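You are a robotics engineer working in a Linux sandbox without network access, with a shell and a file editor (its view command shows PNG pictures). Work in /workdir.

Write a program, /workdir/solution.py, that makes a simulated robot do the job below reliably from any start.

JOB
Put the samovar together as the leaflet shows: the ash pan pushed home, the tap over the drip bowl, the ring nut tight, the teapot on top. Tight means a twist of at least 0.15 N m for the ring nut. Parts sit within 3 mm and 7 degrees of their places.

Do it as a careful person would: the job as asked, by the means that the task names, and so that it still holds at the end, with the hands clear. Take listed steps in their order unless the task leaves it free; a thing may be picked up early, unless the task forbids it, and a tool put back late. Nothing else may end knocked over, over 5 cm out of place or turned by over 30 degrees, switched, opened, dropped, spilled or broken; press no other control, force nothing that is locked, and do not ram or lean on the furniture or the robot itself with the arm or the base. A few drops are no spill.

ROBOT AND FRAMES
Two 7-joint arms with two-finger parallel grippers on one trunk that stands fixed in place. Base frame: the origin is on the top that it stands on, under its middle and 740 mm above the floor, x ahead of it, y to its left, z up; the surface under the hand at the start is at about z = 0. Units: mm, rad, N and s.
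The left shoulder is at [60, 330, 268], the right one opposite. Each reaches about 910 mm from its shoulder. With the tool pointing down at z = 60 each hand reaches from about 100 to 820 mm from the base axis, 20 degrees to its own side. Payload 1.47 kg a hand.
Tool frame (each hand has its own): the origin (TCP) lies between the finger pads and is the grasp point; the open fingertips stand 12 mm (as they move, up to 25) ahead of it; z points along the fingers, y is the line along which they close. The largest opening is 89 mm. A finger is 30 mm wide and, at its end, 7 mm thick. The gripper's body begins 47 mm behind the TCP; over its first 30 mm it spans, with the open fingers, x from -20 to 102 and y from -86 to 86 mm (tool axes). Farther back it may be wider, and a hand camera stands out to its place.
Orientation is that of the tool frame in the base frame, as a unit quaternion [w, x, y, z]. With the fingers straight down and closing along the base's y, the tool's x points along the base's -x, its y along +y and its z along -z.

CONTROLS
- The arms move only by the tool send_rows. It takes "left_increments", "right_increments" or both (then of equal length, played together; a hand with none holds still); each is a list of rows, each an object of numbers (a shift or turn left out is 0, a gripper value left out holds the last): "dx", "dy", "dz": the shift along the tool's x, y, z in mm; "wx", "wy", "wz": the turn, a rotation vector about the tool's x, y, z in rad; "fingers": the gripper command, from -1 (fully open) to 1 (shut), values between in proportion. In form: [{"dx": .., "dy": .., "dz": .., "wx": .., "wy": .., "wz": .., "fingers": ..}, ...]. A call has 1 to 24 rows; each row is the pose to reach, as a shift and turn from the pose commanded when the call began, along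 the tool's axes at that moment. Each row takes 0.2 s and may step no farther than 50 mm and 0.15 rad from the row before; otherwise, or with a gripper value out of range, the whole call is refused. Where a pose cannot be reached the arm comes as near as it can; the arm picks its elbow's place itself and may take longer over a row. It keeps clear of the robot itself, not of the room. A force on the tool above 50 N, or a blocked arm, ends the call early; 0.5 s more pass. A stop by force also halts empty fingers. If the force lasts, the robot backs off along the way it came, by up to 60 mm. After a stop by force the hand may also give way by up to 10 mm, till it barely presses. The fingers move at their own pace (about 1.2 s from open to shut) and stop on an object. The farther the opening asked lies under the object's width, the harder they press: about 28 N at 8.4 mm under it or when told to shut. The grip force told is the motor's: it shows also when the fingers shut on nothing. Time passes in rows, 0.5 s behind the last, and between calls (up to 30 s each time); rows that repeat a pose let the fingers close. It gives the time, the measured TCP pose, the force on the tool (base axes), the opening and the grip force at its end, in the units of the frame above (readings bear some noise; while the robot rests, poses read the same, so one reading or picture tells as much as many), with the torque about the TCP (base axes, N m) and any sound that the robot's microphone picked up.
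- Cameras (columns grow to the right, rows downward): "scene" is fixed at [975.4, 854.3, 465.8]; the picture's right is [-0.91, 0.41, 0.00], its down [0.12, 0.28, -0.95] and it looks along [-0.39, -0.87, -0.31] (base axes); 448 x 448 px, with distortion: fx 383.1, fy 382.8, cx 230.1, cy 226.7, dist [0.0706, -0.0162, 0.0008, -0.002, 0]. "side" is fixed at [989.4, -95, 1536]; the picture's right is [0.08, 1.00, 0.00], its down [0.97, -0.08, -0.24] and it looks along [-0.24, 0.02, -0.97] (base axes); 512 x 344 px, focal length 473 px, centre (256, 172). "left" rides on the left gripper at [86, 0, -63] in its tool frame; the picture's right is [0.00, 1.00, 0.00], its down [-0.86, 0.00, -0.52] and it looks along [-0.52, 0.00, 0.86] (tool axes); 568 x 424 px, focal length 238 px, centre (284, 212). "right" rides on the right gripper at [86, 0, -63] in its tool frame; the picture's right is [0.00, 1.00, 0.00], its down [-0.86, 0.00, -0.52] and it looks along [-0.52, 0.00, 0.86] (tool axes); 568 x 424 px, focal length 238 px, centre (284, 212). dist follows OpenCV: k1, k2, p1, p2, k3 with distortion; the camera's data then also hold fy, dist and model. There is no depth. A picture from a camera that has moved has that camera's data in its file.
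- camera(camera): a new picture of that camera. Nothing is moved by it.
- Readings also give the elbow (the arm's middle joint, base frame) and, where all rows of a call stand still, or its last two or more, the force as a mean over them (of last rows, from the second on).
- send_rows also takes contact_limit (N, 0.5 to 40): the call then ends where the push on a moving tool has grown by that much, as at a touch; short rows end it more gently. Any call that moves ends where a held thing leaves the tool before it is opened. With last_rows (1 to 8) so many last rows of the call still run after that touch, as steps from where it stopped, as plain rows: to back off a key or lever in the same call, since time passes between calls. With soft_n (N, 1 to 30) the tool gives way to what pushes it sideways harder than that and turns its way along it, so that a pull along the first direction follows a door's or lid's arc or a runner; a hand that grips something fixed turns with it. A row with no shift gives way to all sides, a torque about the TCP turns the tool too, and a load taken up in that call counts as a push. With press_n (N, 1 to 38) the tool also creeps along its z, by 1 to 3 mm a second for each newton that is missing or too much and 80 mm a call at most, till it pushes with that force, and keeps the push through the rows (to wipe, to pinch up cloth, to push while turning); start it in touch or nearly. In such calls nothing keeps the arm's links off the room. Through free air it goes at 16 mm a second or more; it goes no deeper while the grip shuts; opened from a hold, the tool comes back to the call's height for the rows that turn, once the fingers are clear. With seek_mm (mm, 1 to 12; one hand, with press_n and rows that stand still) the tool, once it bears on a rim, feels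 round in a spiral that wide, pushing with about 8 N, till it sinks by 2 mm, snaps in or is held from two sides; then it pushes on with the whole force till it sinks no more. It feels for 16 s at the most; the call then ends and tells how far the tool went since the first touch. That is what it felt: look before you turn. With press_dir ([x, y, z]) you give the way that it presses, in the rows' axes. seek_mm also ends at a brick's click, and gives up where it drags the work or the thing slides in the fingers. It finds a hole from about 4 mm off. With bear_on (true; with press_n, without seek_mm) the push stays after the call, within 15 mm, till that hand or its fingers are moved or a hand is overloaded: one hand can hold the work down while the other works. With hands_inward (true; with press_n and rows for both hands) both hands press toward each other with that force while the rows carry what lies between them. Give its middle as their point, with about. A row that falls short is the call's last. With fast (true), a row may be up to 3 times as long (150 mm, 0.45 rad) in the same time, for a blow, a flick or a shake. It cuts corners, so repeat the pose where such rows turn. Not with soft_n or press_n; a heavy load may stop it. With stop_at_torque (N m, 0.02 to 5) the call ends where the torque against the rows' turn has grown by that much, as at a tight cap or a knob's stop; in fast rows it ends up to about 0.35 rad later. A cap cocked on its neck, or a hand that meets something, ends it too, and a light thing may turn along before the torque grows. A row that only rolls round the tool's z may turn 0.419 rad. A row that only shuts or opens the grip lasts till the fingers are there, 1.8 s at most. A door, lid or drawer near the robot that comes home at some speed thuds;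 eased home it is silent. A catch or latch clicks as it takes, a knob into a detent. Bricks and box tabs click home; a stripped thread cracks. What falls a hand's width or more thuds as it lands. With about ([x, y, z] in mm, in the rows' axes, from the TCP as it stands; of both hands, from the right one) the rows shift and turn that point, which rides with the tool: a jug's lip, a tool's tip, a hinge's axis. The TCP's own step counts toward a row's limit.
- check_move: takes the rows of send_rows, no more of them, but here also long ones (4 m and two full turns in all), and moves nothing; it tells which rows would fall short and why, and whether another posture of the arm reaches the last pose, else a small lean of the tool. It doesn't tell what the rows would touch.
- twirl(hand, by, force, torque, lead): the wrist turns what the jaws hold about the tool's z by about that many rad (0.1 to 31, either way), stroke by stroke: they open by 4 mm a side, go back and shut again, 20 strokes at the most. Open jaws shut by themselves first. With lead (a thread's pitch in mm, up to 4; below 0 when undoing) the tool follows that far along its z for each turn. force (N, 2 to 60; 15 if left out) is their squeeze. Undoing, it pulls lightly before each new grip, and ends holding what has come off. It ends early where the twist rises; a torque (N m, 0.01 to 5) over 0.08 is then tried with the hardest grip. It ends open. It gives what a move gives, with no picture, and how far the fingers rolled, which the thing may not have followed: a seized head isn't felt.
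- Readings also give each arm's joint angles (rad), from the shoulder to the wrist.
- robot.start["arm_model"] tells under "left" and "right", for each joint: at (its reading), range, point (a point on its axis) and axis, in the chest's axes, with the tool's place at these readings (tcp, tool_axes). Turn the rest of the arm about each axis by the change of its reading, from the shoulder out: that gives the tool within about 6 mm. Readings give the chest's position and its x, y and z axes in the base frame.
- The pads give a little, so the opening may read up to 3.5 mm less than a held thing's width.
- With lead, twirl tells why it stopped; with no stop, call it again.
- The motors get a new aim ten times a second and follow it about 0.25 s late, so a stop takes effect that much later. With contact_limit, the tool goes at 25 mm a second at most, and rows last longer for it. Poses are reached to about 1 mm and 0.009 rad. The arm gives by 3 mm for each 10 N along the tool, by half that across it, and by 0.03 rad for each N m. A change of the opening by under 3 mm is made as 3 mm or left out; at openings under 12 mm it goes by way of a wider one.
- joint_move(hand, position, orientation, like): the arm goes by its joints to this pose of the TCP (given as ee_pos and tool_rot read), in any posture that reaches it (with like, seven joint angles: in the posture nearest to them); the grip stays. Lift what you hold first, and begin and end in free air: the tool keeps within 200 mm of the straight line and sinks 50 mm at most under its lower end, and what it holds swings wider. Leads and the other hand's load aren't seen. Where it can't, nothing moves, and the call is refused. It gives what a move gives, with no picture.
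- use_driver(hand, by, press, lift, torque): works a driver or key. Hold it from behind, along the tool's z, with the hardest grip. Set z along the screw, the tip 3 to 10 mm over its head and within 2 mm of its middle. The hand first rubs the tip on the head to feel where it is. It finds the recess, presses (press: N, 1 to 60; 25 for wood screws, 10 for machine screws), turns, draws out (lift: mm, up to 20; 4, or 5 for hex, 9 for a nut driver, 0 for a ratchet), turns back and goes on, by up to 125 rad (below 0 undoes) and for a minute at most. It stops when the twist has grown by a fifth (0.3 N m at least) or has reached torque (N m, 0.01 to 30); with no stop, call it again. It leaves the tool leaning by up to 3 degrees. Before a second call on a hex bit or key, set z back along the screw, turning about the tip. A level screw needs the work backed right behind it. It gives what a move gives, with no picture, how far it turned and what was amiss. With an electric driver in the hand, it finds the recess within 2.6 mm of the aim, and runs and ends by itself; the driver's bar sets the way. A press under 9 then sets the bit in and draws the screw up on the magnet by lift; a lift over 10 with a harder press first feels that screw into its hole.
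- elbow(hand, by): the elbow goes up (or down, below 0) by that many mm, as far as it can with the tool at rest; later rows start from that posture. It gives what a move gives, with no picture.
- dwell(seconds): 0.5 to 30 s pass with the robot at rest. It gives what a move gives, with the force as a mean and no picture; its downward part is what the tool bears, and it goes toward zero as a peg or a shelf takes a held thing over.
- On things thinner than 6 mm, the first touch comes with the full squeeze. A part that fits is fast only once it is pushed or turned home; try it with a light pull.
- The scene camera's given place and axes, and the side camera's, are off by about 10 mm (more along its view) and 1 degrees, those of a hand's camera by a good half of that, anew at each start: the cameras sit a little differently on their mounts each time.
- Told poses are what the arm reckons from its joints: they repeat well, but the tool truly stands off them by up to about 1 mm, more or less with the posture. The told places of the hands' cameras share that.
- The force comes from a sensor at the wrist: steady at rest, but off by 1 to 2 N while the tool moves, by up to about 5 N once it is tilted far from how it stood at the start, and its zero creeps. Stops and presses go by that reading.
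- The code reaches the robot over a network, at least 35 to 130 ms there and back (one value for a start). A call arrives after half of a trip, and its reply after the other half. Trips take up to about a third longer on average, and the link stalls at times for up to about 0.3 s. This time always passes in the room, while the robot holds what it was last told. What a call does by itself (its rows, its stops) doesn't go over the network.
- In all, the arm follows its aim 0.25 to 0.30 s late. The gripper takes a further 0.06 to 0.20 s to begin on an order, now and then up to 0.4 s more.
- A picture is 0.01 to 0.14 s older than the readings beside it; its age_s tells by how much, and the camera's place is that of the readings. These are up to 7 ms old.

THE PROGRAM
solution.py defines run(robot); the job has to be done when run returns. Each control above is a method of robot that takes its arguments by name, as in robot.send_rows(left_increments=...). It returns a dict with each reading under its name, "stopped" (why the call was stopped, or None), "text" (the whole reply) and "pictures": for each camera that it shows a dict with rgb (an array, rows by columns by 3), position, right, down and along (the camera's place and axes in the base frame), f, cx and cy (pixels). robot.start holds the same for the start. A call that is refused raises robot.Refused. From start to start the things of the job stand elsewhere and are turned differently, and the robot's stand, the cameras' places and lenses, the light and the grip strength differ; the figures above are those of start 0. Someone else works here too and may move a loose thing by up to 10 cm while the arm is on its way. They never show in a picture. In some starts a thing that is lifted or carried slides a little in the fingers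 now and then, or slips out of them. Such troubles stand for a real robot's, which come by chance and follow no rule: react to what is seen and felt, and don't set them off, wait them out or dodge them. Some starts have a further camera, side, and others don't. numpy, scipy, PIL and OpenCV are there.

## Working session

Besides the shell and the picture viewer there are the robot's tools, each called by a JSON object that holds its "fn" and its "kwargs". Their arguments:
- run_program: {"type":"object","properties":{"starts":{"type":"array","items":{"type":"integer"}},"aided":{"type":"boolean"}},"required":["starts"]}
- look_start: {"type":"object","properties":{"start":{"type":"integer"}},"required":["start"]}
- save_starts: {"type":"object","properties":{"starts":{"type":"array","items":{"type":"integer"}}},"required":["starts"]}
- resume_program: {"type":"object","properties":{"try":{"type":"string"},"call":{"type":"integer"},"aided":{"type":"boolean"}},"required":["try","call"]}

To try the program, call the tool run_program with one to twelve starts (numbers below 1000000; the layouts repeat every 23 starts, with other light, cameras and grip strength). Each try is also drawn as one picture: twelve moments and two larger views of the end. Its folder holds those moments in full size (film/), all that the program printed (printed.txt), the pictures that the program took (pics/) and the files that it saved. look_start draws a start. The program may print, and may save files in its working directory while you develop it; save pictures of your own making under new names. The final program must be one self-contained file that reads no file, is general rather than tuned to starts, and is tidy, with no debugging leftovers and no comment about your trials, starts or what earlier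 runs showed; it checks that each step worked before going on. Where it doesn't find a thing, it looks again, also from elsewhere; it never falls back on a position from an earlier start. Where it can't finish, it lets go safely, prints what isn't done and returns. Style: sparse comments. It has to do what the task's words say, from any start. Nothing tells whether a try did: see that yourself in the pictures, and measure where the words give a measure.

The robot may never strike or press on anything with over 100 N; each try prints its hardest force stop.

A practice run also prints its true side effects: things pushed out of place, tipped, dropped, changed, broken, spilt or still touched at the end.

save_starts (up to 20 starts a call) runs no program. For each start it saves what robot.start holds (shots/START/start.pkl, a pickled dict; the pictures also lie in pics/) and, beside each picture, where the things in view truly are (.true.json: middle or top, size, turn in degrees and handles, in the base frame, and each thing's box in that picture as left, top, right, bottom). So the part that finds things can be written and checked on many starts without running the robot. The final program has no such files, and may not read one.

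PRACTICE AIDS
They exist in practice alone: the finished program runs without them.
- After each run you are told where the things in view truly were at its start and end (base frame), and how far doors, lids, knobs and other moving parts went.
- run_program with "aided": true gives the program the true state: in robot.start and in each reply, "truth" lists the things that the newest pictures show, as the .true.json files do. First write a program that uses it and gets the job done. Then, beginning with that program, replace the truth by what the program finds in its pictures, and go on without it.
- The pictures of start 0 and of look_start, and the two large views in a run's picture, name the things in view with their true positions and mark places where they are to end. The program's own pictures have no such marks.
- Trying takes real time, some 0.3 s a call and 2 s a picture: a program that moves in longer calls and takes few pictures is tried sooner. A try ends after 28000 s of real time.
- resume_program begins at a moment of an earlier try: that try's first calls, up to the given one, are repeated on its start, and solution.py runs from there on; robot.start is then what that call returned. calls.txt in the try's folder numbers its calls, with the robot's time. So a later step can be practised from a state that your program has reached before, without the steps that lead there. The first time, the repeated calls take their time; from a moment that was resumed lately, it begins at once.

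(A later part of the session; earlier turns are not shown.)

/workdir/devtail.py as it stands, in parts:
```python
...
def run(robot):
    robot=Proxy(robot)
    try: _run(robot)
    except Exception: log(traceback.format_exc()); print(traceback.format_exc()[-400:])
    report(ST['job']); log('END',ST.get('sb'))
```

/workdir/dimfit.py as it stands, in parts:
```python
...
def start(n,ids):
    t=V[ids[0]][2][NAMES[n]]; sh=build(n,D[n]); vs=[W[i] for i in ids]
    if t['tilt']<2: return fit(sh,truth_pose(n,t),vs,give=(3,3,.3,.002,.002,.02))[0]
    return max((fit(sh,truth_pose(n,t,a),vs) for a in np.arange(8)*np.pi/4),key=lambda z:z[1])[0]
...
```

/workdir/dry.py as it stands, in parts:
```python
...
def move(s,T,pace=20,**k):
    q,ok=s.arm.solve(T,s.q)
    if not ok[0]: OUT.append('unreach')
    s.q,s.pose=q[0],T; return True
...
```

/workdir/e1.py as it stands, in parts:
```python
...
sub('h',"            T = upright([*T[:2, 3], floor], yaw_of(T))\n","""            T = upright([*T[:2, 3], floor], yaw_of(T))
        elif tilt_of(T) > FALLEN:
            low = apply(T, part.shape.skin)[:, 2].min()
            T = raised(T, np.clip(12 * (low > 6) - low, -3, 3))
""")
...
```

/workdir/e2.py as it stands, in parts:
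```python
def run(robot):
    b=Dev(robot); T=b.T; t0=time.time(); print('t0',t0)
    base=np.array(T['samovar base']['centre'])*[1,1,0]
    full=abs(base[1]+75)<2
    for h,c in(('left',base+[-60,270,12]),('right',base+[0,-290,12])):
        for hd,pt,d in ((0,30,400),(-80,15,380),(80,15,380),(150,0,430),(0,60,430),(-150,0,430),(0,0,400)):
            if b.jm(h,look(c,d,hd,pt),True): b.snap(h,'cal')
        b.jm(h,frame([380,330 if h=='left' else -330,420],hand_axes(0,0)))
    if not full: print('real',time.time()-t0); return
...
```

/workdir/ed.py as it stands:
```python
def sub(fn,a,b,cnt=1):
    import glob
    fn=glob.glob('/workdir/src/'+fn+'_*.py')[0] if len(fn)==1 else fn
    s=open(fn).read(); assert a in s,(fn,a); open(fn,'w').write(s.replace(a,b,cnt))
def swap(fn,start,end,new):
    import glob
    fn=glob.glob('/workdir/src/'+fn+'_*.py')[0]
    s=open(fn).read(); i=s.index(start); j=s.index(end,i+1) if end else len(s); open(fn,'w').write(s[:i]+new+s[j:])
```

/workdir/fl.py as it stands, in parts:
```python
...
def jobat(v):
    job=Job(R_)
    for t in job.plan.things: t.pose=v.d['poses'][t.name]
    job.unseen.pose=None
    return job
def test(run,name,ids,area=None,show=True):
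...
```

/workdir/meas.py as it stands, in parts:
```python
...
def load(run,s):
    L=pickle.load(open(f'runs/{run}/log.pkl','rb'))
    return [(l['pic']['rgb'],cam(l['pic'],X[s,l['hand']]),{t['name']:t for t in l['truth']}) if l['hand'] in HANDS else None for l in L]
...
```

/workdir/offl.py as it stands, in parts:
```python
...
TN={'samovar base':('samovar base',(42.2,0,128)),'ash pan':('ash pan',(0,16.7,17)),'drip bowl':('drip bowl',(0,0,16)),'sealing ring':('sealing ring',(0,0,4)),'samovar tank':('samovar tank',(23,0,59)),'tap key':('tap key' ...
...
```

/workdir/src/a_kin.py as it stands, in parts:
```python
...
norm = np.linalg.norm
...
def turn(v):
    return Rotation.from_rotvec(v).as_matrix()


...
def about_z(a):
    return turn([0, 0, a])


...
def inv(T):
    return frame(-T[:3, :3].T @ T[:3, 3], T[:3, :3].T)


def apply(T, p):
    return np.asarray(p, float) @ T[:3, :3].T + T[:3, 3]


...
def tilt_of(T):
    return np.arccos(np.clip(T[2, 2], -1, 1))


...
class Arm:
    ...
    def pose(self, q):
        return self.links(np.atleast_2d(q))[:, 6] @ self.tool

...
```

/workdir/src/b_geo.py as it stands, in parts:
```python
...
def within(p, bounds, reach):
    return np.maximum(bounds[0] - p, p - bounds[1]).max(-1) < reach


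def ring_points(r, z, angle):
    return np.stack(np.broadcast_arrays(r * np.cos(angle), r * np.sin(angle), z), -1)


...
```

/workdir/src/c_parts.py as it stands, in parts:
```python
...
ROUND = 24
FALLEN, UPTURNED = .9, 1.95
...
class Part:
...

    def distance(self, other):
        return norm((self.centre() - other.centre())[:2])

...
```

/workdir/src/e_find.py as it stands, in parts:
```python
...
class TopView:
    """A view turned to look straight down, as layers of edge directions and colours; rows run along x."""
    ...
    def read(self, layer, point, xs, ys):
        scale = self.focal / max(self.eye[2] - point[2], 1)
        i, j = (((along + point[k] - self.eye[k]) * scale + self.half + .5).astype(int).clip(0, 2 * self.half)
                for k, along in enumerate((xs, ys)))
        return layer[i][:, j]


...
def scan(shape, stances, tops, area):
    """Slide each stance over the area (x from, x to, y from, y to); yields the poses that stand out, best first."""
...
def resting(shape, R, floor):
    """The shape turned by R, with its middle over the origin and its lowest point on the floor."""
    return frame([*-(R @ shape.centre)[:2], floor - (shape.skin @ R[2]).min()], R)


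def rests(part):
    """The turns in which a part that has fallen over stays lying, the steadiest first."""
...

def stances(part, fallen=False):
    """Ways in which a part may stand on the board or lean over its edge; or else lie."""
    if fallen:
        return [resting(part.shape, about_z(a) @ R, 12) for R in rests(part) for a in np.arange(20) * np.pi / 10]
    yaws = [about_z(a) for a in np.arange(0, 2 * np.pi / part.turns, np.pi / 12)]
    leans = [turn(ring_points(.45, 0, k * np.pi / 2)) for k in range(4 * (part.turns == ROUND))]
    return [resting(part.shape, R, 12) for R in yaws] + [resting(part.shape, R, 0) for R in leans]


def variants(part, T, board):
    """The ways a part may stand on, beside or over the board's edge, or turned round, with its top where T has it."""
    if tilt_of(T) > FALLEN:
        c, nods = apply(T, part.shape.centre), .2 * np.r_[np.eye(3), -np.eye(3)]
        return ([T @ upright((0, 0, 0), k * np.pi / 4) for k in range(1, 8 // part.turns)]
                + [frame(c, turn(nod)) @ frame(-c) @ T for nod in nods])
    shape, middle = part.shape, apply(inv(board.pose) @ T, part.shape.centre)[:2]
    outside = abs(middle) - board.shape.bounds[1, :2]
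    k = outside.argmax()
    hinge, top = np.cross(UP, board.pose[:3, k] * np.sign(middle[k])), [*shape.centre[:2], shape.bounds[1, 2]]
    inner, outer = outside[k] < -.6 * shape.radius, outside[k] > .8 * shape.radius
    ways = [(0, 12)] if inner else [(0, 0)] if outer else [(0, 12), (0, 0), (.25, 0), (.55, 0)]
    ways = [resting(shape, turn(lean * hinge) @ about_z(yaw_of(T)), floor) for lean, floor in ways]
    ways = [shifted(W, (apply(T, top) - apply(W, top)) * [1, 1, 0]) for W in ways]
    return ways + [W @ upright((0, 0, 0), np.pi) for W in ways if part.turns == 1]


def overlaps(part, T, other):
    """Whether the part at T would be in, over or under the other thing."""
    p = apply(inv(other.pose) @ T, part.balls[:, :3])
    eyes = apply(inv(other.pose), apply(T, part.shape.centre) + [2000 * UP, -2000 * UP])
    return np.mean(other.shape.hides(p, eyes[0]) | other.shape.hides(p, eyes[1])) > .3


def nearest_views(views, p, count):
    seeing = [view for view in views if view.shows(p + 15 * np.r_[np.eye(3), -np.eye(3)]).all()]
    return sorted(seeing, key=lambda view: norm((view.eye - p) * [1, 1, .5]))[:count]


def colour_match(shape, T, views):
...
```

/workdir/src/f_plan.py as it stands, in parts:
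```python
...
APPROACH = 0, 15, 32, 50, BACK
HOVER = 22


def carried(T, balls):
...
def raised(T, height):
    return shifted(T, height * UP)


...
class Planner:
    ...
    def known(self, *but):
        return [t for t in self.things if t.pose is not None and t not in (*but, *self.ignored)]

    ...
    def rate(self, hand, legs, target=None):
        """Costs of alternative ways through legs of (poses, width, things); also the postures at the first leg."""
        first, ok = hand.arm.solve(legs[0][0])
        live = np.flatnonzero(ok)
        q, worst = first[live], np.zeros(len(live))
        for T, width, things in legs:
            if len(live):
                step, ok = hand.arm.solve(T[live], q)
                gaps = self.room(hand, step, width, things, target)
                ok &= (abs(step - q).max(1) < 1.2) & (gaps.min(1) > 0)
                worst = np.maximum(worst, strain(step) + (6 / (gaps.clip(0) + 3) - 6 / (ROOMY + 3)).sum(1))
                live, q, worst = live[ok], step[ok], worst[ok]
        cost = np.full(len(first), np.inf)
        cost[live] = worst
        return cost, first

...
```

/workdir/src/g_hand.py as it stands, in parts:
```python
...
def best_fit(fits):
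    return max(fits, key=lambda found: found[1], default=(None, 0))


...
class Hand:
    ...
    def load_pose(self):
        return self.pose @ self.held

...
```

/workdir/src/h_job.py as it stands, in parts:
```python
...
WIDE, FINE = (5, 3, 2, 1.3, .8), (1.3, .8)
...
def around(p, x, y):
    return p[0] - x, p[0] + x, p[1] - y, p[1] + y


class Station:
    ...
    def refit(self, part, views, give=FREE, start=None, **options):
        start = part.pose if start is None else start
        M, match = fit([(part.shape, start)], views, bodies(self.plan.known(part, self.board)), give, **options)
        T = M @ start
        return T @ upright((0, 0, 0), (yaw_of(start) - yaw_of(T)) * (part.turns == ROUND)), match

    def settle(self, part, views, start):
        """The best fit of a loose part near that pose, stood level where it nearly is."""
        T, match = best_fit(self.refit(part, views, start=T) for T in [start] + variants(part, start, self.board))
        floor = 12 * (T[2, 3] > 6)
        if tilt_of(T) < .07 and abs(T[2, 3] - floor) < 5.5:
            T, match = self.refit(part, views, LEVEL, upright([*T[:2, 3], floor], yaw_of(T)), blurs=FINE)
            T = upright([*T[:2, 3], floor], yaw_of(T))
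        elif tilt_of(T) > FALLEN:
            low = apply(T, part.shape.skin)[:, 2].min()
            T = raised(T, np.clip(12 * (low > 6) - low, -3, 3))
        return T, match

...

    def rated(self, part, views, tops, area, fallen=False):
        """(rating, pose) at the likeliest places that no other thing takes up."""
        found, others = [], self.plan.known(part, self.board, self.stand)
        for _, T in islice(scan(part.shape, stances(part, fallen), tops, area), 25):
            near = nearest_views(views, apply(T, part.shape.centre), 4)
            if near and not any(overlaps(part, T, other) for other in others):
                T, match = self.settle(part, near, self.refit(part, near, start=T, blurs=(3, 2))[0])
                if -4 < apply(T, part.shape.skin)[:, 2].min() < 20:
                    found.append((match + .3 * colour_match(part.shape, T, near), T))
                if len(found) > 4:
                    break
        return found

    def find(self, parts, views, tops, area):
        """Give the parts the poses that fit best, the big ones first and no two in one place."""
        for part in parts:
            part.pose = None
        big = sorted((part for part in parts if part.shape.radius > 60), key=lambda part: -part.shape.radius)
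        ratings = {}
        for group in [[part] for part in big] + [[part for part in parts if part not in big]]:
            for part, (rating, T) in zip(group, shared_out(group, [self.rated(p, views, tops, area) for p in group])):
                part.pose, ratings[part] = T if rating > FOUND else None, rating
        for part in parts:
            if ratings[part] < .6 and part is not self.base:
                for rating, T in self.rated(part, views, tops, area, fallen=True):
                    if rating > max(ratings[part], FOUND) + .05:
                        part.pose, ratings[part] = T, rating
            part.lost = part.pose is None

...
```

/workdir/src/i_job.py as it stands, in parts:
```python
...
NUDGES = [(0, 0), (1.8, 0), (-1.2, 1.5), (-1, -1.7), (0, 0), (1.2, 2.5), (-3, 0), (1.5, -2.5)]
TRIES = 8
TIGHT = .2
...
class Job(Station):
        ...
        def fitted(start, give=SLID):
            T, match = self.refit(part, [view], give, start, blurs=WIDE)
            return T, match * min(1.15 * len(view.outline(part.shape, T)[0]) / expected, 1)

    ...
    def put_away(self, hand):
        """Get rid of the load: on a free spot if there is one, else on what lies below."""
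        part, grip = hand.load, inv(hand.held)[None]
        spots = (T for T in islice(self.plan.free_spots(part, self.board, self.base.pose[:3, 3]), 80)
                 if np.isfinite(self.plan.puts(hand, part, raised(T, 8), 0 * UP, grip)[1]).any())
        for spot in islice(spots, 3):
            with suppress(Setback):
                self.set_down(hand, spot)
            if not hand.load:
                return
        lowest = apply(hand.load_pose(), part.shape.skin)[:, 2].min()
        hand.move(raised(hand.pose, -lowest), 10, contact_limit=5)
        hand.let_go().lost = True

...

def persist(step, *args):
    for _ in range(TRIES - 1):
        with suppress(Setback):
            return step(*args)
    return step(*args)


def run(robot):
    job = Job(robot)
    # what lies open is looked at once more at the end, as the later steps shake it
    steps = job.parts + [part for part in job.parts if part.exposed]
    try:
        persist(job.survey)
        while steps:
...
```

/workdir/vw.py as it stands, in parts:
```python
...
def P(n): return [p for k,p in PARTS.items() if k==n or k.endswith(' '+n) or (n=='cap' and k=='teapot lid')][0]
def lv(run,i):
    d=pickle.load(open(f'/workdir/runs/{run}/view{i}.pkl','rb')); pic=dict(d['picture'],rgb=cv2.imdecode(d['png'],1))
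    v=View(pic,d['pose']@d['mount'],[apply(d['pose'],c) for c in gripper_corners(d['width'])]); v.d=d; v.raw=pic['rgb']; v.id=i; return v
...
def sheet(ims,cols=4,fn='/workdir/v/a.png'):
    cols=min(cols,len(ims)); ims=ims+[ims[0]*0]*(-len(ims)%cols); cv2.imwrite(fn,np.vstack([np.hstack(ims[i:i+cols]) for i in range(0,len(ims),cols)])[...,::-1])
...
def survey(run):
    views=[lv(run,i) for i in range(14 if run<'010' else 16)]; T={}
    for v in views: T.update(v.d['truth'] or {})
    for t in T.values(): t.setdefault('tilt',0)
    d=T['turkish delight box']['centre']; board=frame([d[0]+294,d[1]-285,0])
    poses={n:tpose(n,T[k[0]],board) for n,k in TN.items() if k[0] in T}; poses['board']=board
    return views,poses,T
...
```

View /workdir/v/a.png

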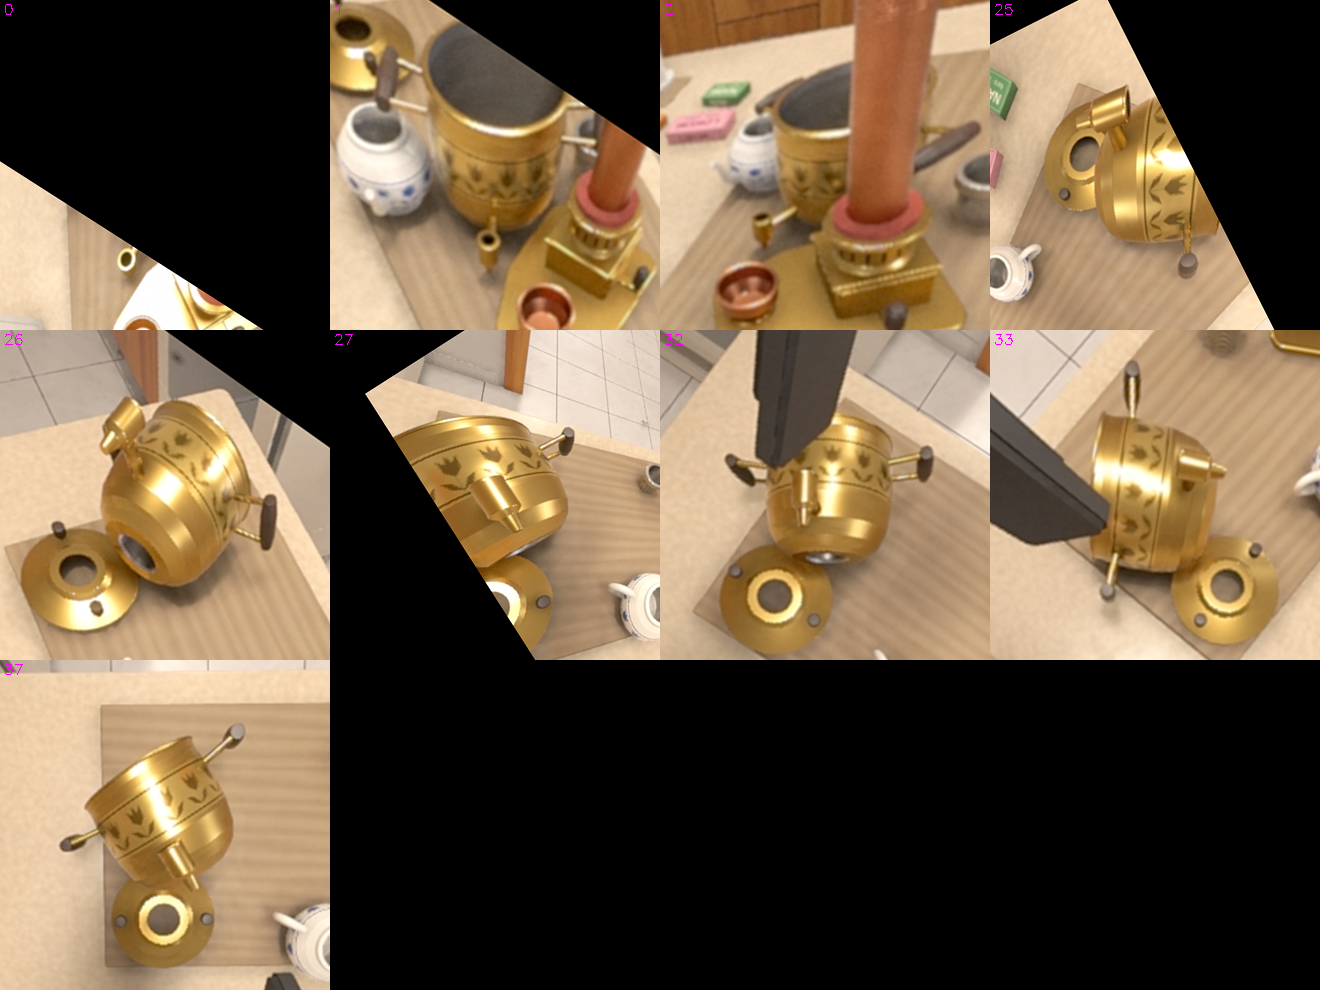

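```bash
cd /workdir; export OMP_NUM_THREADS=1 OPENBLAS_NUM_THREADS=1; python3 - <<'E'
from ed import *
sub('f',"(gaps.min(1) > 0)","(gaps.min(1) > (-SAG if hand.load else 0))")
sub('f',"HOVER = 22\n","HOVER = 22\nSAG = 3.5\n")
E
(python3 fl.py 023_start6021 tank 25 27 > o1.txt 2>&1 &); python3 fl.py 023_start6021 tank 30 45; cat o1.txt
```

```text
   False 0.16 [-156.2 -180.6  -26. ] tilt 0/84
   False 0.23 [ 231.9 -147.2  -38. ] tilt 0/84
   False 0.25 [229.9  -6.6 -36.7] tilt 8/84
   False 0.25 [ 227.9 -109.5  -38. ] tilt 0/84
   False 0.22 [227.7  76.  -31.9] tilt 2/84
   True 0.24 [-18.   10.3 -19.5] tilt 175/84
   True 0.25 [-18.3  25.  -18.8] tilt 167/84
   True 0.21 [ 46.7  -4.7 -17.2] tilt 54/84
   True 0.22 [ 29.8  34.9 -29.9] tilt 168/84
   True 0.19 [-54.8 -72.7 -34.4] tilt 168/84
102s
023_start6021 tank NONE
   False 0.16 [-139.6 -197.   -25.9] tilt 4/84
   False 0.16 [ -72.  -127.   -22.7] tilt 35/84
   False 0.40 [-100.6   44.   -25.1] tilt 37/84
   False 0.30 [ 20.9  43.1 -28.6] tilt 32/84
   False 0.25 [ 199.7 -207.8  -23.3] tilt 6/84
   True 0.18 [ 67.6   5.8 -13.4] tilt 69/84
   True 0.37 [ 32.5  51.4 -24.5] tilt 175/84
   True 0.24 [92.9 59.2 -3.4] tilt 66/84
   True 0.35 [-14.1   9.2 -19.5] tilt 55/84
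   True 0.24 [-38.6 -43.5 -15.2] tilt 99/84
43s
023_start6021 tank NONE
```

```bash
cd /workdir; export OMP_NUM_THREADS=1 OPENBLAS_NUM_THREADS=1; cat > t.py <<'E'
exec(open('fl.py').read().split("if __name__")[0])
def go(run,name,ids):
    vs=[lv(run,i) for i in ids]; job=jobat(vs[-1]); p=[q for q in job.parts if q.name==P(name).name][0]
    t=[v.d['truth'][TN[p.name][0]] for v in vs if TN[p.name][0] in v.d['truth']][-1]; c=np.array(t['centre'])
    tops=[TopView(v) for v in vs]; p.pose=None; area=around(c+[40,-30,0],150,150); t0=time.time()
    peaks=sorted((next(scan(p.shape,[T],tops,area),(0,T)) for T in stances(p,True)),key=lambda x:-x[0]); t1=time.time()
    out=[]
    for k,(s,T) in enumerate(peaks[:80]):
        near=nearest_views(vs,apply(T,p.shape.centre),4)
        if not near: continue
        F,m=job.refit(p,near,start=T,blurs=WIDE[:-1]); out.append((m,k,s,norm(apply(F,TN[p.name][1])-c),np.degrees(tilt_of(F))))
    print(run,ids,'scan %.0fs fit %.0fs top %.3f'%(t1-t0,time.time()-t1,peaks[0][0]),t['tilt'])
    for o in sorted(out)[::-1][:5]: print('   m %.2f rank %d s %.3f err %.0f tilt %.0f'%o)
for a in eval(sys.argv[1]): go(*a)
E
(python3 t.py "[('023_start6021','tank',range(25,28)),('022_start6021','tank',range(76,79))]" > o1.txt 2>&1 &); python3 t.py "[('023_start6021','tank',range(30,46)),('022_start6021','tank',range(81,97))]"; cat o1.txt
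```

```text
023_start6021 range(30, 46) scan 33s fit 23s top 0.326 84
   m 0.65 rank 3 s 0.319 err 2 tilt 85
   m 0.65 rank 2 s 0.323 err 2 tilt 85
   m 0.64 rank 0 s 0.326 err 2 tilt 85
   m 0.45 rank 4 s 0.311 err 42 tilt 85
   m 0.43 rank 30 s 0.263 err 7 tilt 85
022_start6021 range(81, 97) scan 43s fit 25s top 0.364 65
   m 0.43 rank 8 s 0.306 err 44 tilt 66
   m 0.42 rank 11 s 0.304 err 43 tilt 66
   m 0.41 rank 30 s 0.276 err 28 tilt 66
   m 0.41 rank 5 s 0.313 err 42 tilt 66
   m 0.39 rank 10 s 0.304 err 36 tilt 66
023_start6021 range(25, 28) scan 14s fit 14s top 0.291 84
   m 0.61 rank 17 s 0.262 err 2 tilt 84
   m 0.36 rank 7 s 0.269 err 10 tilt 84
   m 0.32 rank 16 s 0.263 err 14 tilt 92
   m 0.28 rank 18 s 0.262 err 4 tilt 92
   m 0.27 rank 76 s 0.235 err 6 tilt 75
022_start6021 range(76, 79) scan 13s fit 19s top 0.253 65
   m 0.41 rank 74 s 0.203 err 28 tilt 66
   m 0.40 rank 55 s 0.205 err 46 tilt 66
   m 0.40 rank 0 s 0.253 err 45 tilt 66
   m 0.38 rank 19 s 0.221 err 41 tilt 66
   m 0.26 rank 50 s 0.206 err 12 tilt 53
```

```bash
cd /workdir; export OMP_NUM_THREADS=1 OPENBLAS_NUM_THREADS=1; cat > t2.py <<'E'
exec(open('fl.py').read().split("if __name__")[0])
vs=[lv('023_start6021',i) for i in range(30,46)]; job=jobat(vs[-1]); p=job.tank; c=np.array([586,233,97.])
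tops=[TopView(v) for v in vs]; p.pose=None; area=around(c+[40,-30,0],150,150)
for s,T in islice(scan(p.shape,stances(p,True),tops,area),3):
    near=nearest_views(vs,apply(T,p.shape.centre),4)
    print(s,apply(T,p.shape.centre),np.degrees(tilt_of(T)),[v.id for v in near],[o.name for o in job.plan.known(p,job.board,job.stand) if overlaps(p,T,o)])
    F,m=job.refit(p,near,start=T,blurs=(3,2)); print(m); F,m=job.settle(p,near,F); print(m,apply(F,p.shape.skin)[:,2].min())
print([(t.name,t.pose[:3,3]) for t in job.plan.known()])
E
python3 t2.py
```

```text
0.3257573908335448 [591.5 228.   98.8] 89.99999999999999 [37, 35, 36, 32] []
0.6083331765836707
0.5479889406401661 -30.975161596222634
0.2733101047395929 [567.  196.5  71. ] 180.0 [37, 36, 35, 32] []
0.24010571640260883
0.14662195778227474 11.999999999999986
0.27129855406894116 [567. 263.  71.] 180.0 [37, 35, 32, 36] []
0.23374149754303747
0.14730025890053994 11.490614939567678
[('board', array([ 580.2, -124.5,   -0. ])), ('leaflet', array([ 261.7, -352.6,    2. ])), ('key stand', array([ 688. , -346.7,   12. ])), ('samovar base', array([ 616.4, -120.9,   12. ])), ('ash pan', array([ 618.4, -122.9,   19.5])), ('drip bowl', array([ 528.8, -179. ,   19.9])), ('sealing ring', array([ 617.1, -121.3,   92.5])), ('tap key', array([ 637.1, -373.7,   12. ])), ('tank lid', array([488.7, 232. ,  12. ])), ('ring nut', array([ 738.5, -370. ,   12. ])), ('crown', array([ 521.4, -550.5,   12. ])), ('teapot', array([452. ,  38.1,  12. ])), ('infuser', array([676.4,  -9.1,  12. ])), ('teapot lid', array([706.3, 165.4,  12. ]))]
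```

```bash
cd /workdir; export OMP_NUM_THREADS=1 OPENBLAS_NUM_THREADS=1; python3 - <<'E'
from ed import *
swap('e','def stances(','def variants(','''def stances(part, fallen=False):
    """Groups of ways in which a part may stand on the board or lean over its edge; or else lie."""
    if fallen:
        return [[resting(part.shape, about_z(a) @ R, 12) for a in np.arange(20) * np.pi / 10] for R in rests(part)]
    yaws = [about_z(a) for a in np.arange(0, 2 * np.pi / part.turns, np.pi / 12)]
    leans = [turn(ring_points(.45, 0, k * np.pi / 2)) for k in range(4 * (part.turns == ROUND))]
    return [[resting(part.shape, R, 12) for R in yaws] + [resting(part.shape, R, 0) for R in leans]]


''')
swap('h','    def rated(','    def find(self','''    def rated(self, part, views, tops, area, fallen=False):
        """(rating, pose) at the likeliest places that no other thing takes up."""
        others, peaks, rough, found = self.plan.known(part, self.board, self.stand), [], [], []
        for ways in stances(part, fallen):
            peaks += islice((peak for peak in islice(scan(part.shape, ways, tops, area), 25)
                             if not any(overlaps(part, peak[1], other) for other in others)), 8)
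        for _, T in sorted(peaks, key=lambda peak: -peak[0])[:30]:
            if near := nearest_views(views, apply(T, part.shape.centre), 4):
                rough.append((*self.refit(part, near, start=T, blurs=WIDE[1 - fallen:3]), near))
        for T, _, near in sorted(rough, key=lambda fitted: -fitted[1])[:5]:
            T, match = self.settle(part, near, T)
            if -4 < part.lowest(T) < 20:
                found.append((match + .3 * colour_match(part.shape, T, near), T))
        return found

''')
sub('h',"""        T, match = best_fit(self.refit(part, views, start=T) for T in [start] + variants(part, start, self.board))
""","""        fits = (self.refit(part, views, start=T) for T in [start] + variants(part, start, self.board))
        T, match = max(fits, key=lambda fitted: fitted[1] - (part.lowest(fitted[0]) < -10))
""")
sub('h',"""            low = apply(T, part.shape.skin)[:, 2].min()
            T = raised(T, np.clip(12 * (low > 6) - low, -3, 3))""","""            T = raised(T, np.clip(12 * (part.lowest(T) > 6) - part.lowest(T), -3, 3))""")
sub('h',"elif tilt_of(T) > FALLEN:","elif tilt_of(T) > FALLEN and part.shape.radius < 60:")
sub('c',"""    def distance(self, other):""","""    def lowest(self, T):
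        return apply(T, self.shape.skin)[:, 2].min()

    def distance(self, other):""")
sub('i',"""        lowest = apply(hand.load_pose(), part.shape.skin)[:, 2].min()
        hand.move(raised(hand.pose, -lowest), 10, contact_limit=5)""","""        hand.move(raised(hand.pose, -part.lowest(hand.load_pose())), 10, contact_limit=5)""")
swap('i','def persist(','def run(','''def persist(step, *args):
    """Repeat the step after a setback, till the same one has come too often."""
    met = []
    while True:
        try:
            return step(*args)
        except Setback as setback:
            met.append(str(setback))
            if met.count(met[-1]) == TRIES:
                raise


''')
sub('i',"TRIES = 8","TRIES = 5")
E
cat > t2.py <<'E'
exec(open('fl.py').read().split("if __name__")[0])
for a in eval(sys.argv[1]): test(*a,show=False)
E
(python3 t2.py "[('023_start6021','tank',range(25,28)),('022_start6021','tank',range(76,79))]" > o1.txt 2>&1 &); python3 t2.py "[('023_start6021','tank',range(30,46)),('022_start6021','tank',range(81,97))]" | grep -v False; grep -v False o1.txt; grep -n "find .*tilt [1-9][0-9]" runs/0[12]*/log.txt | cut -c1-140
```

```text
   True 0.70 [-0.6  0.1  2.1] tilt 85/84
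   True 0.70 [-0.6  0.1  2.1] tilt 85/84
   True 0.56 [ 1.6 -3.2  2.7] tilt 86/84
   True 0.53 [-2.3  3.7  0.5] tilt 85/84
   True 0.70 [-0.6  0.2  2.1] tilt 85/84
87s
023_start6021 tank [-0.6  0.1  2.1]
   True 0.60 [-0.6  0.1 -2.8] tilt 66/65
   True 0.65 [ 0.6 -1.3 -1.1] tilt 65/65
   True 0.65 [ 0.6 -1.3 -1.1] tilt 65/65
   True 0.56 [ 1.5 -3.3  2.8] tilt 66/65
   True 0.65 [ 0.6 -1.3 -1.1] tilt 65/65
85s
022_start6021 tank [ 0.6 -1.3 -1.1]
   True 0.68 [-0.1  0.7  1.2] tilt 84/84
   True 0.68 [-0.1  0.7  1.2] tilt 84/84
   True 0.34 [ 31.9  50.6 -26.5] tilt 176/84
   True 0.35 [-12.1  11.3 -16.4] tilt 56/84
   True 0.27 [  7.4  17.6 -16.5] tilt 162/84
42s
023_start6021 tank [-0.1  0.7  1.2]
   True 0.63 [0.4 0.6 0.4] tilt 65/65
   True 0.57 [-0.3  1.3 -1.6] tilt 65/65
   True 0.42 [20.2 34.1 20.9] tilt 65/65
   True 0.49 [ 4.6 -3.3 10.9] tilt 65/65
   True 0.47 [ 6.9 40.9  1.3] tilt 66/65
44s
022_start6021 tank [0.4 0.6 0.4]
runs/015_start3013/log.txt:342:467s#266    find ring nut [ 758.3 -410.2    7.1] tilt 16 err [-0.3 -1.1 -1.2] tilt 15.9/17
runs/016_start4007/log.txt:300:430s#235    find tap key [654.5 -19.2  17.7] tilt 85 err [-0.   0.7 -2.1] tilt 85.1/80 yaw -41.3
runs/016_start4007/log.txt:334:480s#261    find tap key [653.8 -19.7  16.6] tilt 83 err [-0.6  0.1 -2.5] tilt 83.4/80 yaw -45.0
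runs/016_start4007/log.txt:352:511s#276    find tap key [653.6 -20.4  16.6] tilt 80 err [-1.1  0.9 -1.1] tilt 80.4/80 yaw -65.7
runs/016_start4007/log.txt:370:541s#291    find tap key [654.1 -19.7  16.5] tilt 82 err [-0.4  0.4 -2. ] tilt 82.3/80 yaw -46.4
runs/016_start4007/log.txt:388:571s#306    find tap key [653.6 -19.7  16.3] tilt 82 err [-0.7 -0.1 -2. ] tilt 81.8/80 yaw -80.5
runs/016_start4007/log.txt:406:601s#321    find tap key [653.9 -20.5  16.5] tilt 79 err [-0.7  0.5 -0.5] tilt 78.8/80 yaw -64.6
runs/016_start4021/log.txt:326:455s#242    find tap key [ 684.7 -110.4   25.6] tilt 102 err [-1.5 -0.   0.4] tilt 101.7/100 yaw 9.5
runs/016_start4021/log.txt:343:487s#256    find tap key [ 684.7 -110.7   25.1] tilt 101 err [-1.6 -0.3  0.1] tilt 101.0/100 yaw 10.1
runs/016_start4021/log.txt:361:522s#271    find tap key [ 684.4 -110.6   25.4] tilt 101 err [-1.9 -0.2  0.3] tilt 101.4/100 yaw 10.2
runs/016_start4021/log.txt:379:556s#286    find tap key [ 684.3 -110.8   25.9] tilt 102 err [-1.7  0.5  0.5] tilt 102.0/100 yaw 9.6
runs/016_start4021/log.txt:397:590s#301    find tap key [ 686.1 -110.9   22.8] tilt 98 err [-1.2  0.6 -0.7] tilt 97.8/100 yaw 14.0
runs/016_start4021/log.txt:414:622s#315    find tap key [ 685.5 -111.1   23.8] tilt 99 err [-1.2  0.4 -0.5] tilt 99.5/100 yaw 11.4
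runs/016_start4021/log.txt:431:655s#329    find tap key [ 684.5 -111.1   24.9] tilt 101 err [-1.7  0.4  0.1] tilt 100.8/100 yaw 10.6
runs/016_start4021/log.txt:529:794s#403    find tank lid [ 459.7 -461.8   41. ] tilt 176 err [-1.4  0.5 -0.9] tilt 175.7/180 yaw 0.2
runs/020_start5018/log.txt:423:661s#329    find crown [ 467.1 -505.3   12. ] tilt 29 err [1.2 0.1 0.5] tilt 28.8/28
runs/021_start6008/log.txt:216:354s#185    find drip bowl [ 719.8 -203.7   48.8] tilt 165 err [ -39.4 -457.2    9.4] tilt 165.2/30
runs/021_start6021/log.txt:581:914s#442    find infuser [533.1 -55.1  58.5] tilt 179 err [ 1.  -0.5  0.5] tilt 178.9/180
```

```bash
cd /workdir; export OMP_NUM_THREADS=1 OPENBLAS_NUM_THREADS=1; python3 - <<'E'
import pickle,glob
def ids(run,lo,hi):
    out=[]
    for f in glob.glob(f'runs/{run}/view*.pkl'):
        d=pickle.load(open(f,'rb'))
        if lo<d['call']<=hi: out.append(int(f.split('view')[1][:-4]))
    return sorted(out)
for a in (('016_start4007',226,235),('016_start4021',235,242),('016_start4021',397,403),('021_start6021',433,442),('020_start5018',321,329),('015_start3013',258,266)): print(a,ids(*a))
E
cat ja.py | head -30
```

```text
('016_start4007', 226, 235) [66, 67, 68]
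('016_start4021', 235, 242) [63, 64, 65]
('016_start4021', 397, 403) [112, 113, 114]
('021_start6021', 433, 442) [109, 110, 111]
('020_start5018', 321, 329) [81, 82, 83]
('015_start3013', 258, 266) [72, 73, 74]
from vw import *
class R:
    Refused=KeyError
    def __init__(s): s.start=pickle.load(open('shots/0/start.pkl','rb'))
def job_at(run,i):
    v=lv(run,i); j=Job(R())
    for t in j.plan.things: t.pose=v.d['poses'].get(t.name)
    for h in j.hands:
        h.pose=v.d['pose'] if h.name==v.d['hand'] else h.arm.pose(h.rest)[0]; h.q=h.arm.solve(h.pose)[0][0]
        if h.name==v.d['hand']:
            hand=h; h.width=v.d['width']; h.held=v.d['held']; h.load=next((t for t in j.plan.things if t.name==v.d['load']),None)
    return j,hand,v
def at_call(run,call):
    i=max(i for i in range(400) if os.path.exists(f'runs/{run}/view{i}.pkl') and pickle.load(open(f'runs/{run}/view{i}.pkl','rb'))['call']<=call)
    j,hand,v=job_at(run,i); j.unseen.pose=None
    for p in j.parts: p.placed=p.pose is not None and p.on.pose is not None and norm(p.pose[:3,3]-p.home()[:3,3])<5; p.margin=1 if p.placed else 4
    return j,hand,v
```

```bash
cd /workdir; export OMP_NUM_THREADS=1 OPENBLAS_NUM_THREADS=1; (python3 t2.py "[('016_start4007','key',range(66,69)),('016_start4021','key',range(63,66)),('016_start4021','tank lid',range(112,115))]" > o1.txt 2>&1 &); python3 t2.py "[('021_start6021','infuser',range(109,112)),('020_start5018','crown',range(81,84)),('015_start3013','nut',range(72,75))]" > o2.txt 2>&1; sleep 15; cat o1.txt o2.txt | awk '$1!="False" && $1!="True" || $2>.4'; ls -d runs/009*
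```

```text
   False 0.41 [ 1.3  2.3 -5.2] tilt 19/180
   True 0.79 [ 1.  -0.5  0.5] tilt 179/180
   True 0.80 [ 1.  -0.5  0.5] tilt 179/180
   True 0.79 [ 1.  -0.5  0.5] tilt 179/180
   True 0.79 [ 1.  -0.5  0.5] tilt 179/180
8s
021_start6021 infuser [ 1.  -0.5  0.5]
   False 0.70 [1.2 0.1 0.5] tilt 29/28
   False 0.70 [1.1 0.1 0.6] tilt 29/28
   False 0.70 [1.2 0.1 0.5] tilt 29/28
   False 0.70 [1.1 0.1 0.6] tilt 29/28
   True 0.58 [1.  2.5 2.7] tilt 42/28
   True 0.71 [1.2 0.1 0.5] tilt 29/28
   True 0.54 [3.5 4.5 1. ] tilt 45/28
   True 0.47 [-3.9 -5.1 -0.6] tilt 166/28
   True 0.43 [ 3.8 -4.1 13.6] tilt 166/28
8s
020_start5018 crown [1.1 0.1 0.6]
   False 0.95 [-0.3 -1.1 -1.1] tilt 16/17
   False 0.92 [-0.3 -1.1 -1.2] tilt 16/17
   False 0.95 [-0.3 -1.1 -1.2] tilt 16/17
   True 0.94 [-0.3 -1.1 -1.7] tilt 164/17
   True 0.94 [-0.3 -1.1 -1.7] tilt 164/17
6s
015_start3013 nut [-0.3 -1.1 -1.2]
runs/009_start1012
runs/009_start1013
runs/009_start1014
runs/009_start1017
runs/009_start1019
runs/009_start1021
runs/009_start1023
runs/009_start1026
runs/009_start1031
runs/009_start1033
```

```bash
cd /workdir; export OMP_NUM_THREADS=1 OPENBLAS_NUM_THREADS=1; cat o1.txt | awk '$1!="False" && $1!="True" || $2>.4'; (python3 ts.py 009_start1012 009_start1013 009_start1014 009_start1017 009_start1019 008_start1016 > o1.txt 2>&1 &); python3 ts.py 009_start1021 009_start1023 009_start1026 009_start1031 009_start1033 008_start1027 > o2.txt 2>&1; sleep 20; cat o1.txt o2.txt
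```

```text
   True 0.76 [ 0.1  0.5 -0.7] tilt 81/80
   True 0.75 [ 0.2  0.5 -0.7] tilt 81/80
   True 0.73 [ 0.1  0.5 -0.6] tilt 81/80
   True 0.75 [ 0.1  0.5 -0.6] tilt 81/80
   True 0.73 [ 0.1  0.5 -0.6] tilt 81/80
10s
016_start4007 key [ 0.1  0.5 -0.7]
   True 0.68 [-1.6  0.   0.7] tilt 102/100
   True 0.68 [-1.6  0.1  0.6] tilt 102/100
   True 0.68 [-1.6  0.1  0.7] tilt 102/100
   True 0.69 [-1.6 -0.   0.5] tilt 102/100
   True 0.69 [-1.6 -0.   0.4] tilt 101/100
9s
016_start4021 key [-1.6  0.   0.7]
   False 0.49 [-1.4 -0.8 -3.5] tilt 5/180
   True 0.75 [-1.4  0.5 -3.9] tilt 176/180
   True 0.74 [-1.4  0.5 -3.8] tilt 176/180
   True 0.75 [-1.4  0.6 -4.1] tilt 176/180
   True 0.72 [-0.6  0.5 -4.7] tilt 176/180
13s
016_start4021 tank lid [-1.4  0.5 -3.9]
1012 0 leaf 3 base 1(77,49) pan 1(81,81) bowl 0(71,71) ring 1(93,49) tank 1(70,70) key 1(72,41) lid 2(90,28) nut 1(87,52) crow 1(80,80) teap 1(75,37) infu 0(75,52) cap 1(105,52) 71 280MB
1013 1 leaf 2 base 2(79,78) pan 1(80,80) bowl 1(68,44) ring 1(102,102) tank 1(68,65) key 1(71,39) lid 0(94,30) nut 1(87,62) crow 1(71,71) teap 1(82,31) infu 1(83,83) cap 1(100,100) 88 287MB
1014 2 leaf 2 base 0(76,72) pan 1(76,76) bowl 4(58,43)F ring 0(96,89) tank NONEF key 0(67,34) lid 2(86,0) nut 417/t170(62,65)F crow 1(69,69) teap 0(82,34) infu 2(81,81) cap 2(72,43) 172 289MB
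1017 5 leaf 4 base 0(79,78) pan 1(86,86) bowl 1(72,46)F ring 1(90,60) tank 1(64,64) key 0(70,41) lid 0(91,28) nut 1(84,62) crow 1(78,78) teap 1(87,36) infu 0(74,43) cap 1(96,47) 86 290MB
1021 9 leaf 3 base 2(75,72) pan 1(88,88) bowl 2(63,61) ring 2(97,53) tank 2(66,66) key 1(72,34) lid 2(97,97) nut 2(77,55) crow 2(66,66) teap 2(85,33) infu 1(81,81) cap 1(106,44) 80 280MB
1023 11 leaf 1 base 0(80,80) pan 0(84,82) bowl 1(67,48) ring 1(94,94) tank 1(68,67) key 0(68,35) lid 1(86,27) nut 0(88,53) crow 2(72,72) teap 0(82,33) infu 1(84,84) cap 1(92,47) 83 289MB
1026 14 leaf 4 base 1(73,46) pan 1(81,81) bowl 1(67,50) ring 1(102,65) tank 1(70,67) key 1(81,40) lid 1(96,33) nut 1(93,64) crow 1(76,76) teap 1(81,33) infu 1(91,91) cap 1(106,43) 76 292MB
1031 19 leaf 2 base 1(73,38) pan 0(80,76) bowl 1(68,0) ring 1(89,62) tank 1(67,66) key 1(61,33) lid 1(95,30) nut 1(94,94) crow 1(71,70) teap 2(85,32) infu 1(81,51) cap 2(109,41) 76 293MB
1033 21 leaf 2 base 1(77,75) pan 2(71,68) bowl 1(66,43) ring 1(91,53) tank 2(64,64) key 0/y5(57,33)F lid 0(85,28) nut 1(74,55) crow 1(65,65) teap 2(72,30) infu 1(79,79) cap 2(80,41) 93 293MB
1027 15 leaf 2 base 0(79,79) pan 1(72,72) bowl 1(66,49) ring 1(101,101) tank 1(65,65) key 1(67,36) lid 1(83,31) nut 2(71,61) crow 1(72,72) teap 1(81,32) infu 0(86,86) cap 1(97,46) 82 293MB
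```

```bash
cd /workdir; export OMP_NUM_THREADS=1 OPENBLAS_NUM_THREADS=1; python3 - <<'E'
from ed import *
sub('h',"""        elif tilt_of(T) > FALLEN and part.shape.radius < 60:
            T = raised(T, np.clip(12 * (part.lowest(T) > 6) - part.lowest(T), -3, 3))""","""        elif tilt_of(T) > FALLEN and part.shape.radius < 100:
            foot = min(apply(inv(self.board.pose) @ T, part.shape.skin), key=lambda p: p[2])
            T = raised(T, np.clip(12 * within(foot, self.board.shape.bounds, 0) - foot[2], -4, 4))""")
E
cat > t.py <<'E'
exec(open('vw.py').read())
views,poses,T=survey('009_start1014')
for k,t in T.items(): print(k,t['centre'],t['size'],t['yaw'],t['tilt'])
ims=[cv2.resize(v.raw,(440,328)) for v in views[7:]]
S=pickle.load(open('shots/2/start.pkl','rb'))
ims+=[cv2.resize(S['pictures'][k]['rgb'],(440,328)) for k in ('scene',)]
sheet(ims,3)
E
python3 t.py; ls runs | grep -E "start(2|1014|2072|4004|5016|6005)$"
```

```text
samovar base [643.0, -25.0, 140.0] [140.0, 195.0, 256.0] 90.0 0
ash pan [686.0, 110.0, 29.0] [99.0, 68.0, 34.0] -174.0 0
drip bowl [808.0, 73.0, 23.0] [58.0, 58.0, 32.0] 170.0 27
sealing ring [475.0, 10.0, 16.0] [60.0, 60.0, 8.0] -103.0 0
tap key [771.0, -57.0, 38.0] [25.0, 16.0, 52.0] 41.0 0
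tank lid [540.0, 330.0, 27.0] [130.0, 130.0, 30.0] 90.0 0
samovar crown [647.0, -555.0, 20.0] [76.0, 76.0, 40.0] 109.0 0
small teapot [530.0, 161.0, 45.0] [152.0, 92.0, 66.0] 90.0 0
tea infuser [669.0, 301.0, 35.0] [54.0, 54.0, 46.0] -65.0 0
teapot lid [811.0, 294.0, 28.0] [54.0, 54.0, 43.0] -62.0 27
ring nut [694.0, -345.0, 21.0] [56.0, 56.0, 18.0] -95.0 0
samovar leaflet [556.0, -287.0, 108.0] [420.0, 193.0, 265.0] 139.0 108
samovar board [630.0, -25.0, 14.0] [860.0, 330.0, 28.0] 90.0 0
samovar tank [612.0, -225.0, 71.0] [214.0, 177.0, 118.0] 113.0 0
turkish delight box [336.0, 260.0, 11.0] [100.0, 52.0, 22.0] -174.0 0
dried mint box [330.0, 360.0, 9.0] [70.0, 45.0, 18.0] 175.0 0
fruit leather pack [205.0, 280.0, 9.0] [85.0, 48.0, 18.0] 172.0 0
009_start1014
```

View /workdir/v/a.png

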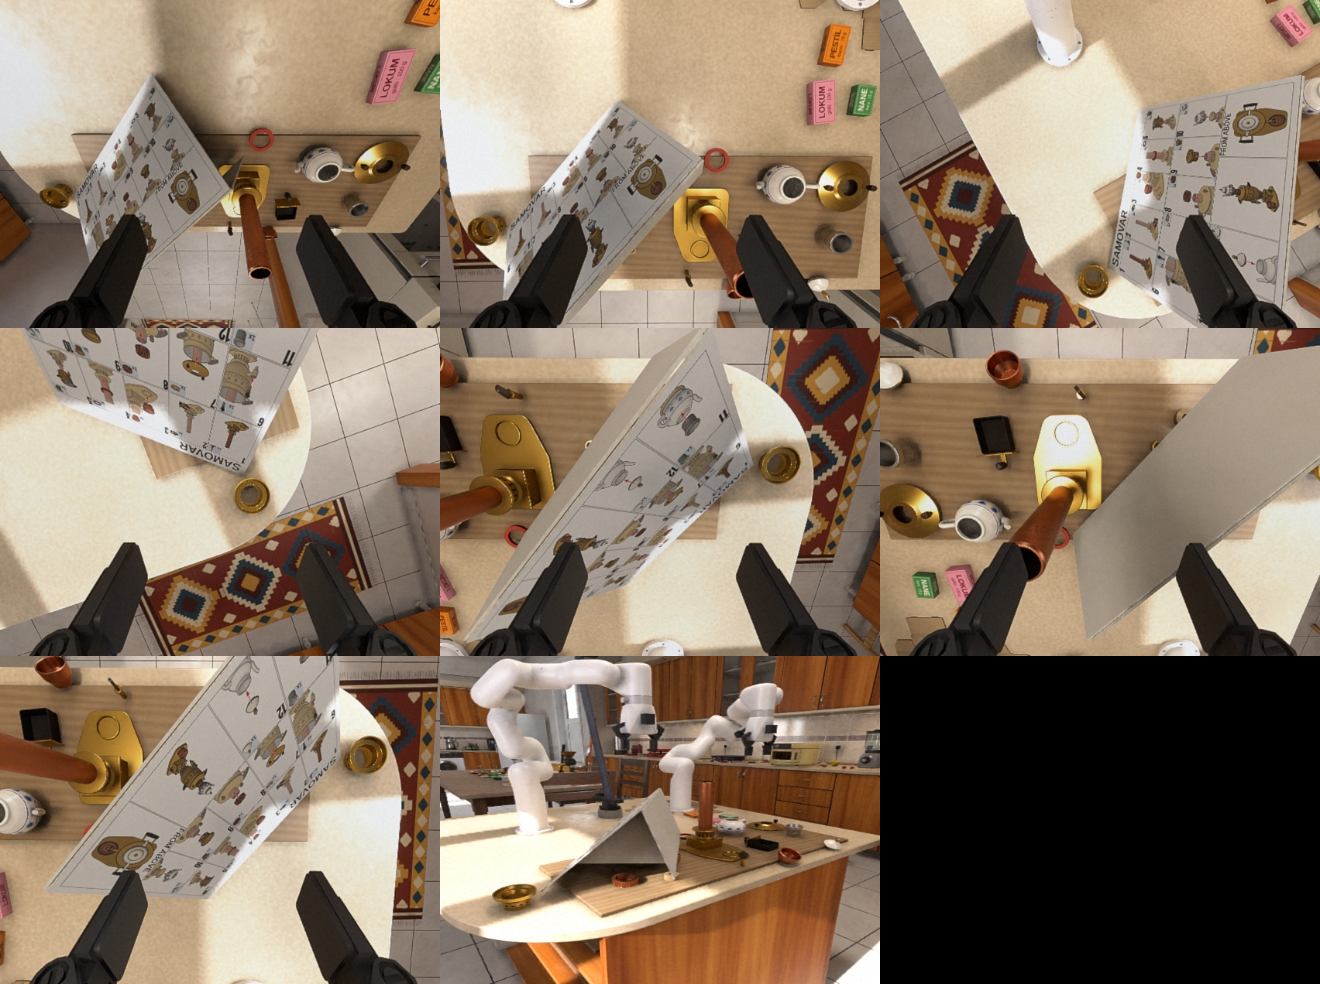

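```bash
cd /workdir; export OMP_NUM_THREADS=1 OPENBLAS_NUM_THREADS=1; cat > t.py <<'E'
exec(open('vw.py').read())
S=pickle.load(open('shots/2/start.pkl','rb')); im=S['pictures']['scene']['rgb']
a=cv2.resize((255*(im[160:360,40:300]/255)**.6).astype(np.uint8),None,fx=3,fy=3,interpolation=cv2.INTER_CUBIC)
v=lv('009_start1014',7); b=cv2.resize((255*(v.raw[80:280,130:390]/255)**.6).astype(np.uint8),None,fx=3,fy=3,interpolation=cv2.INTER_CUBIC)
S0=pickle.load(open('shots/0/start.pkl','rb')); im=S0['pictures']['scene']['rgb']
c=cv2.resize((255*(im[140:340,0:260]/255)**.6).astype(np.uint8),None,fx=3,fy=3,interpolation=cv2.INTER_CUBIC)
v=lv('009_start1014',2); d=cv2.resize((255*(v.raw[60:360,0:390]/255)**.6).astype(np.uint8),None,fx=2,fy=2,interpolation=cv2.INTER_CUBIC)
sheet([a,b,c,d],2)
E
python3 t.py
```

```text
(no output)
```

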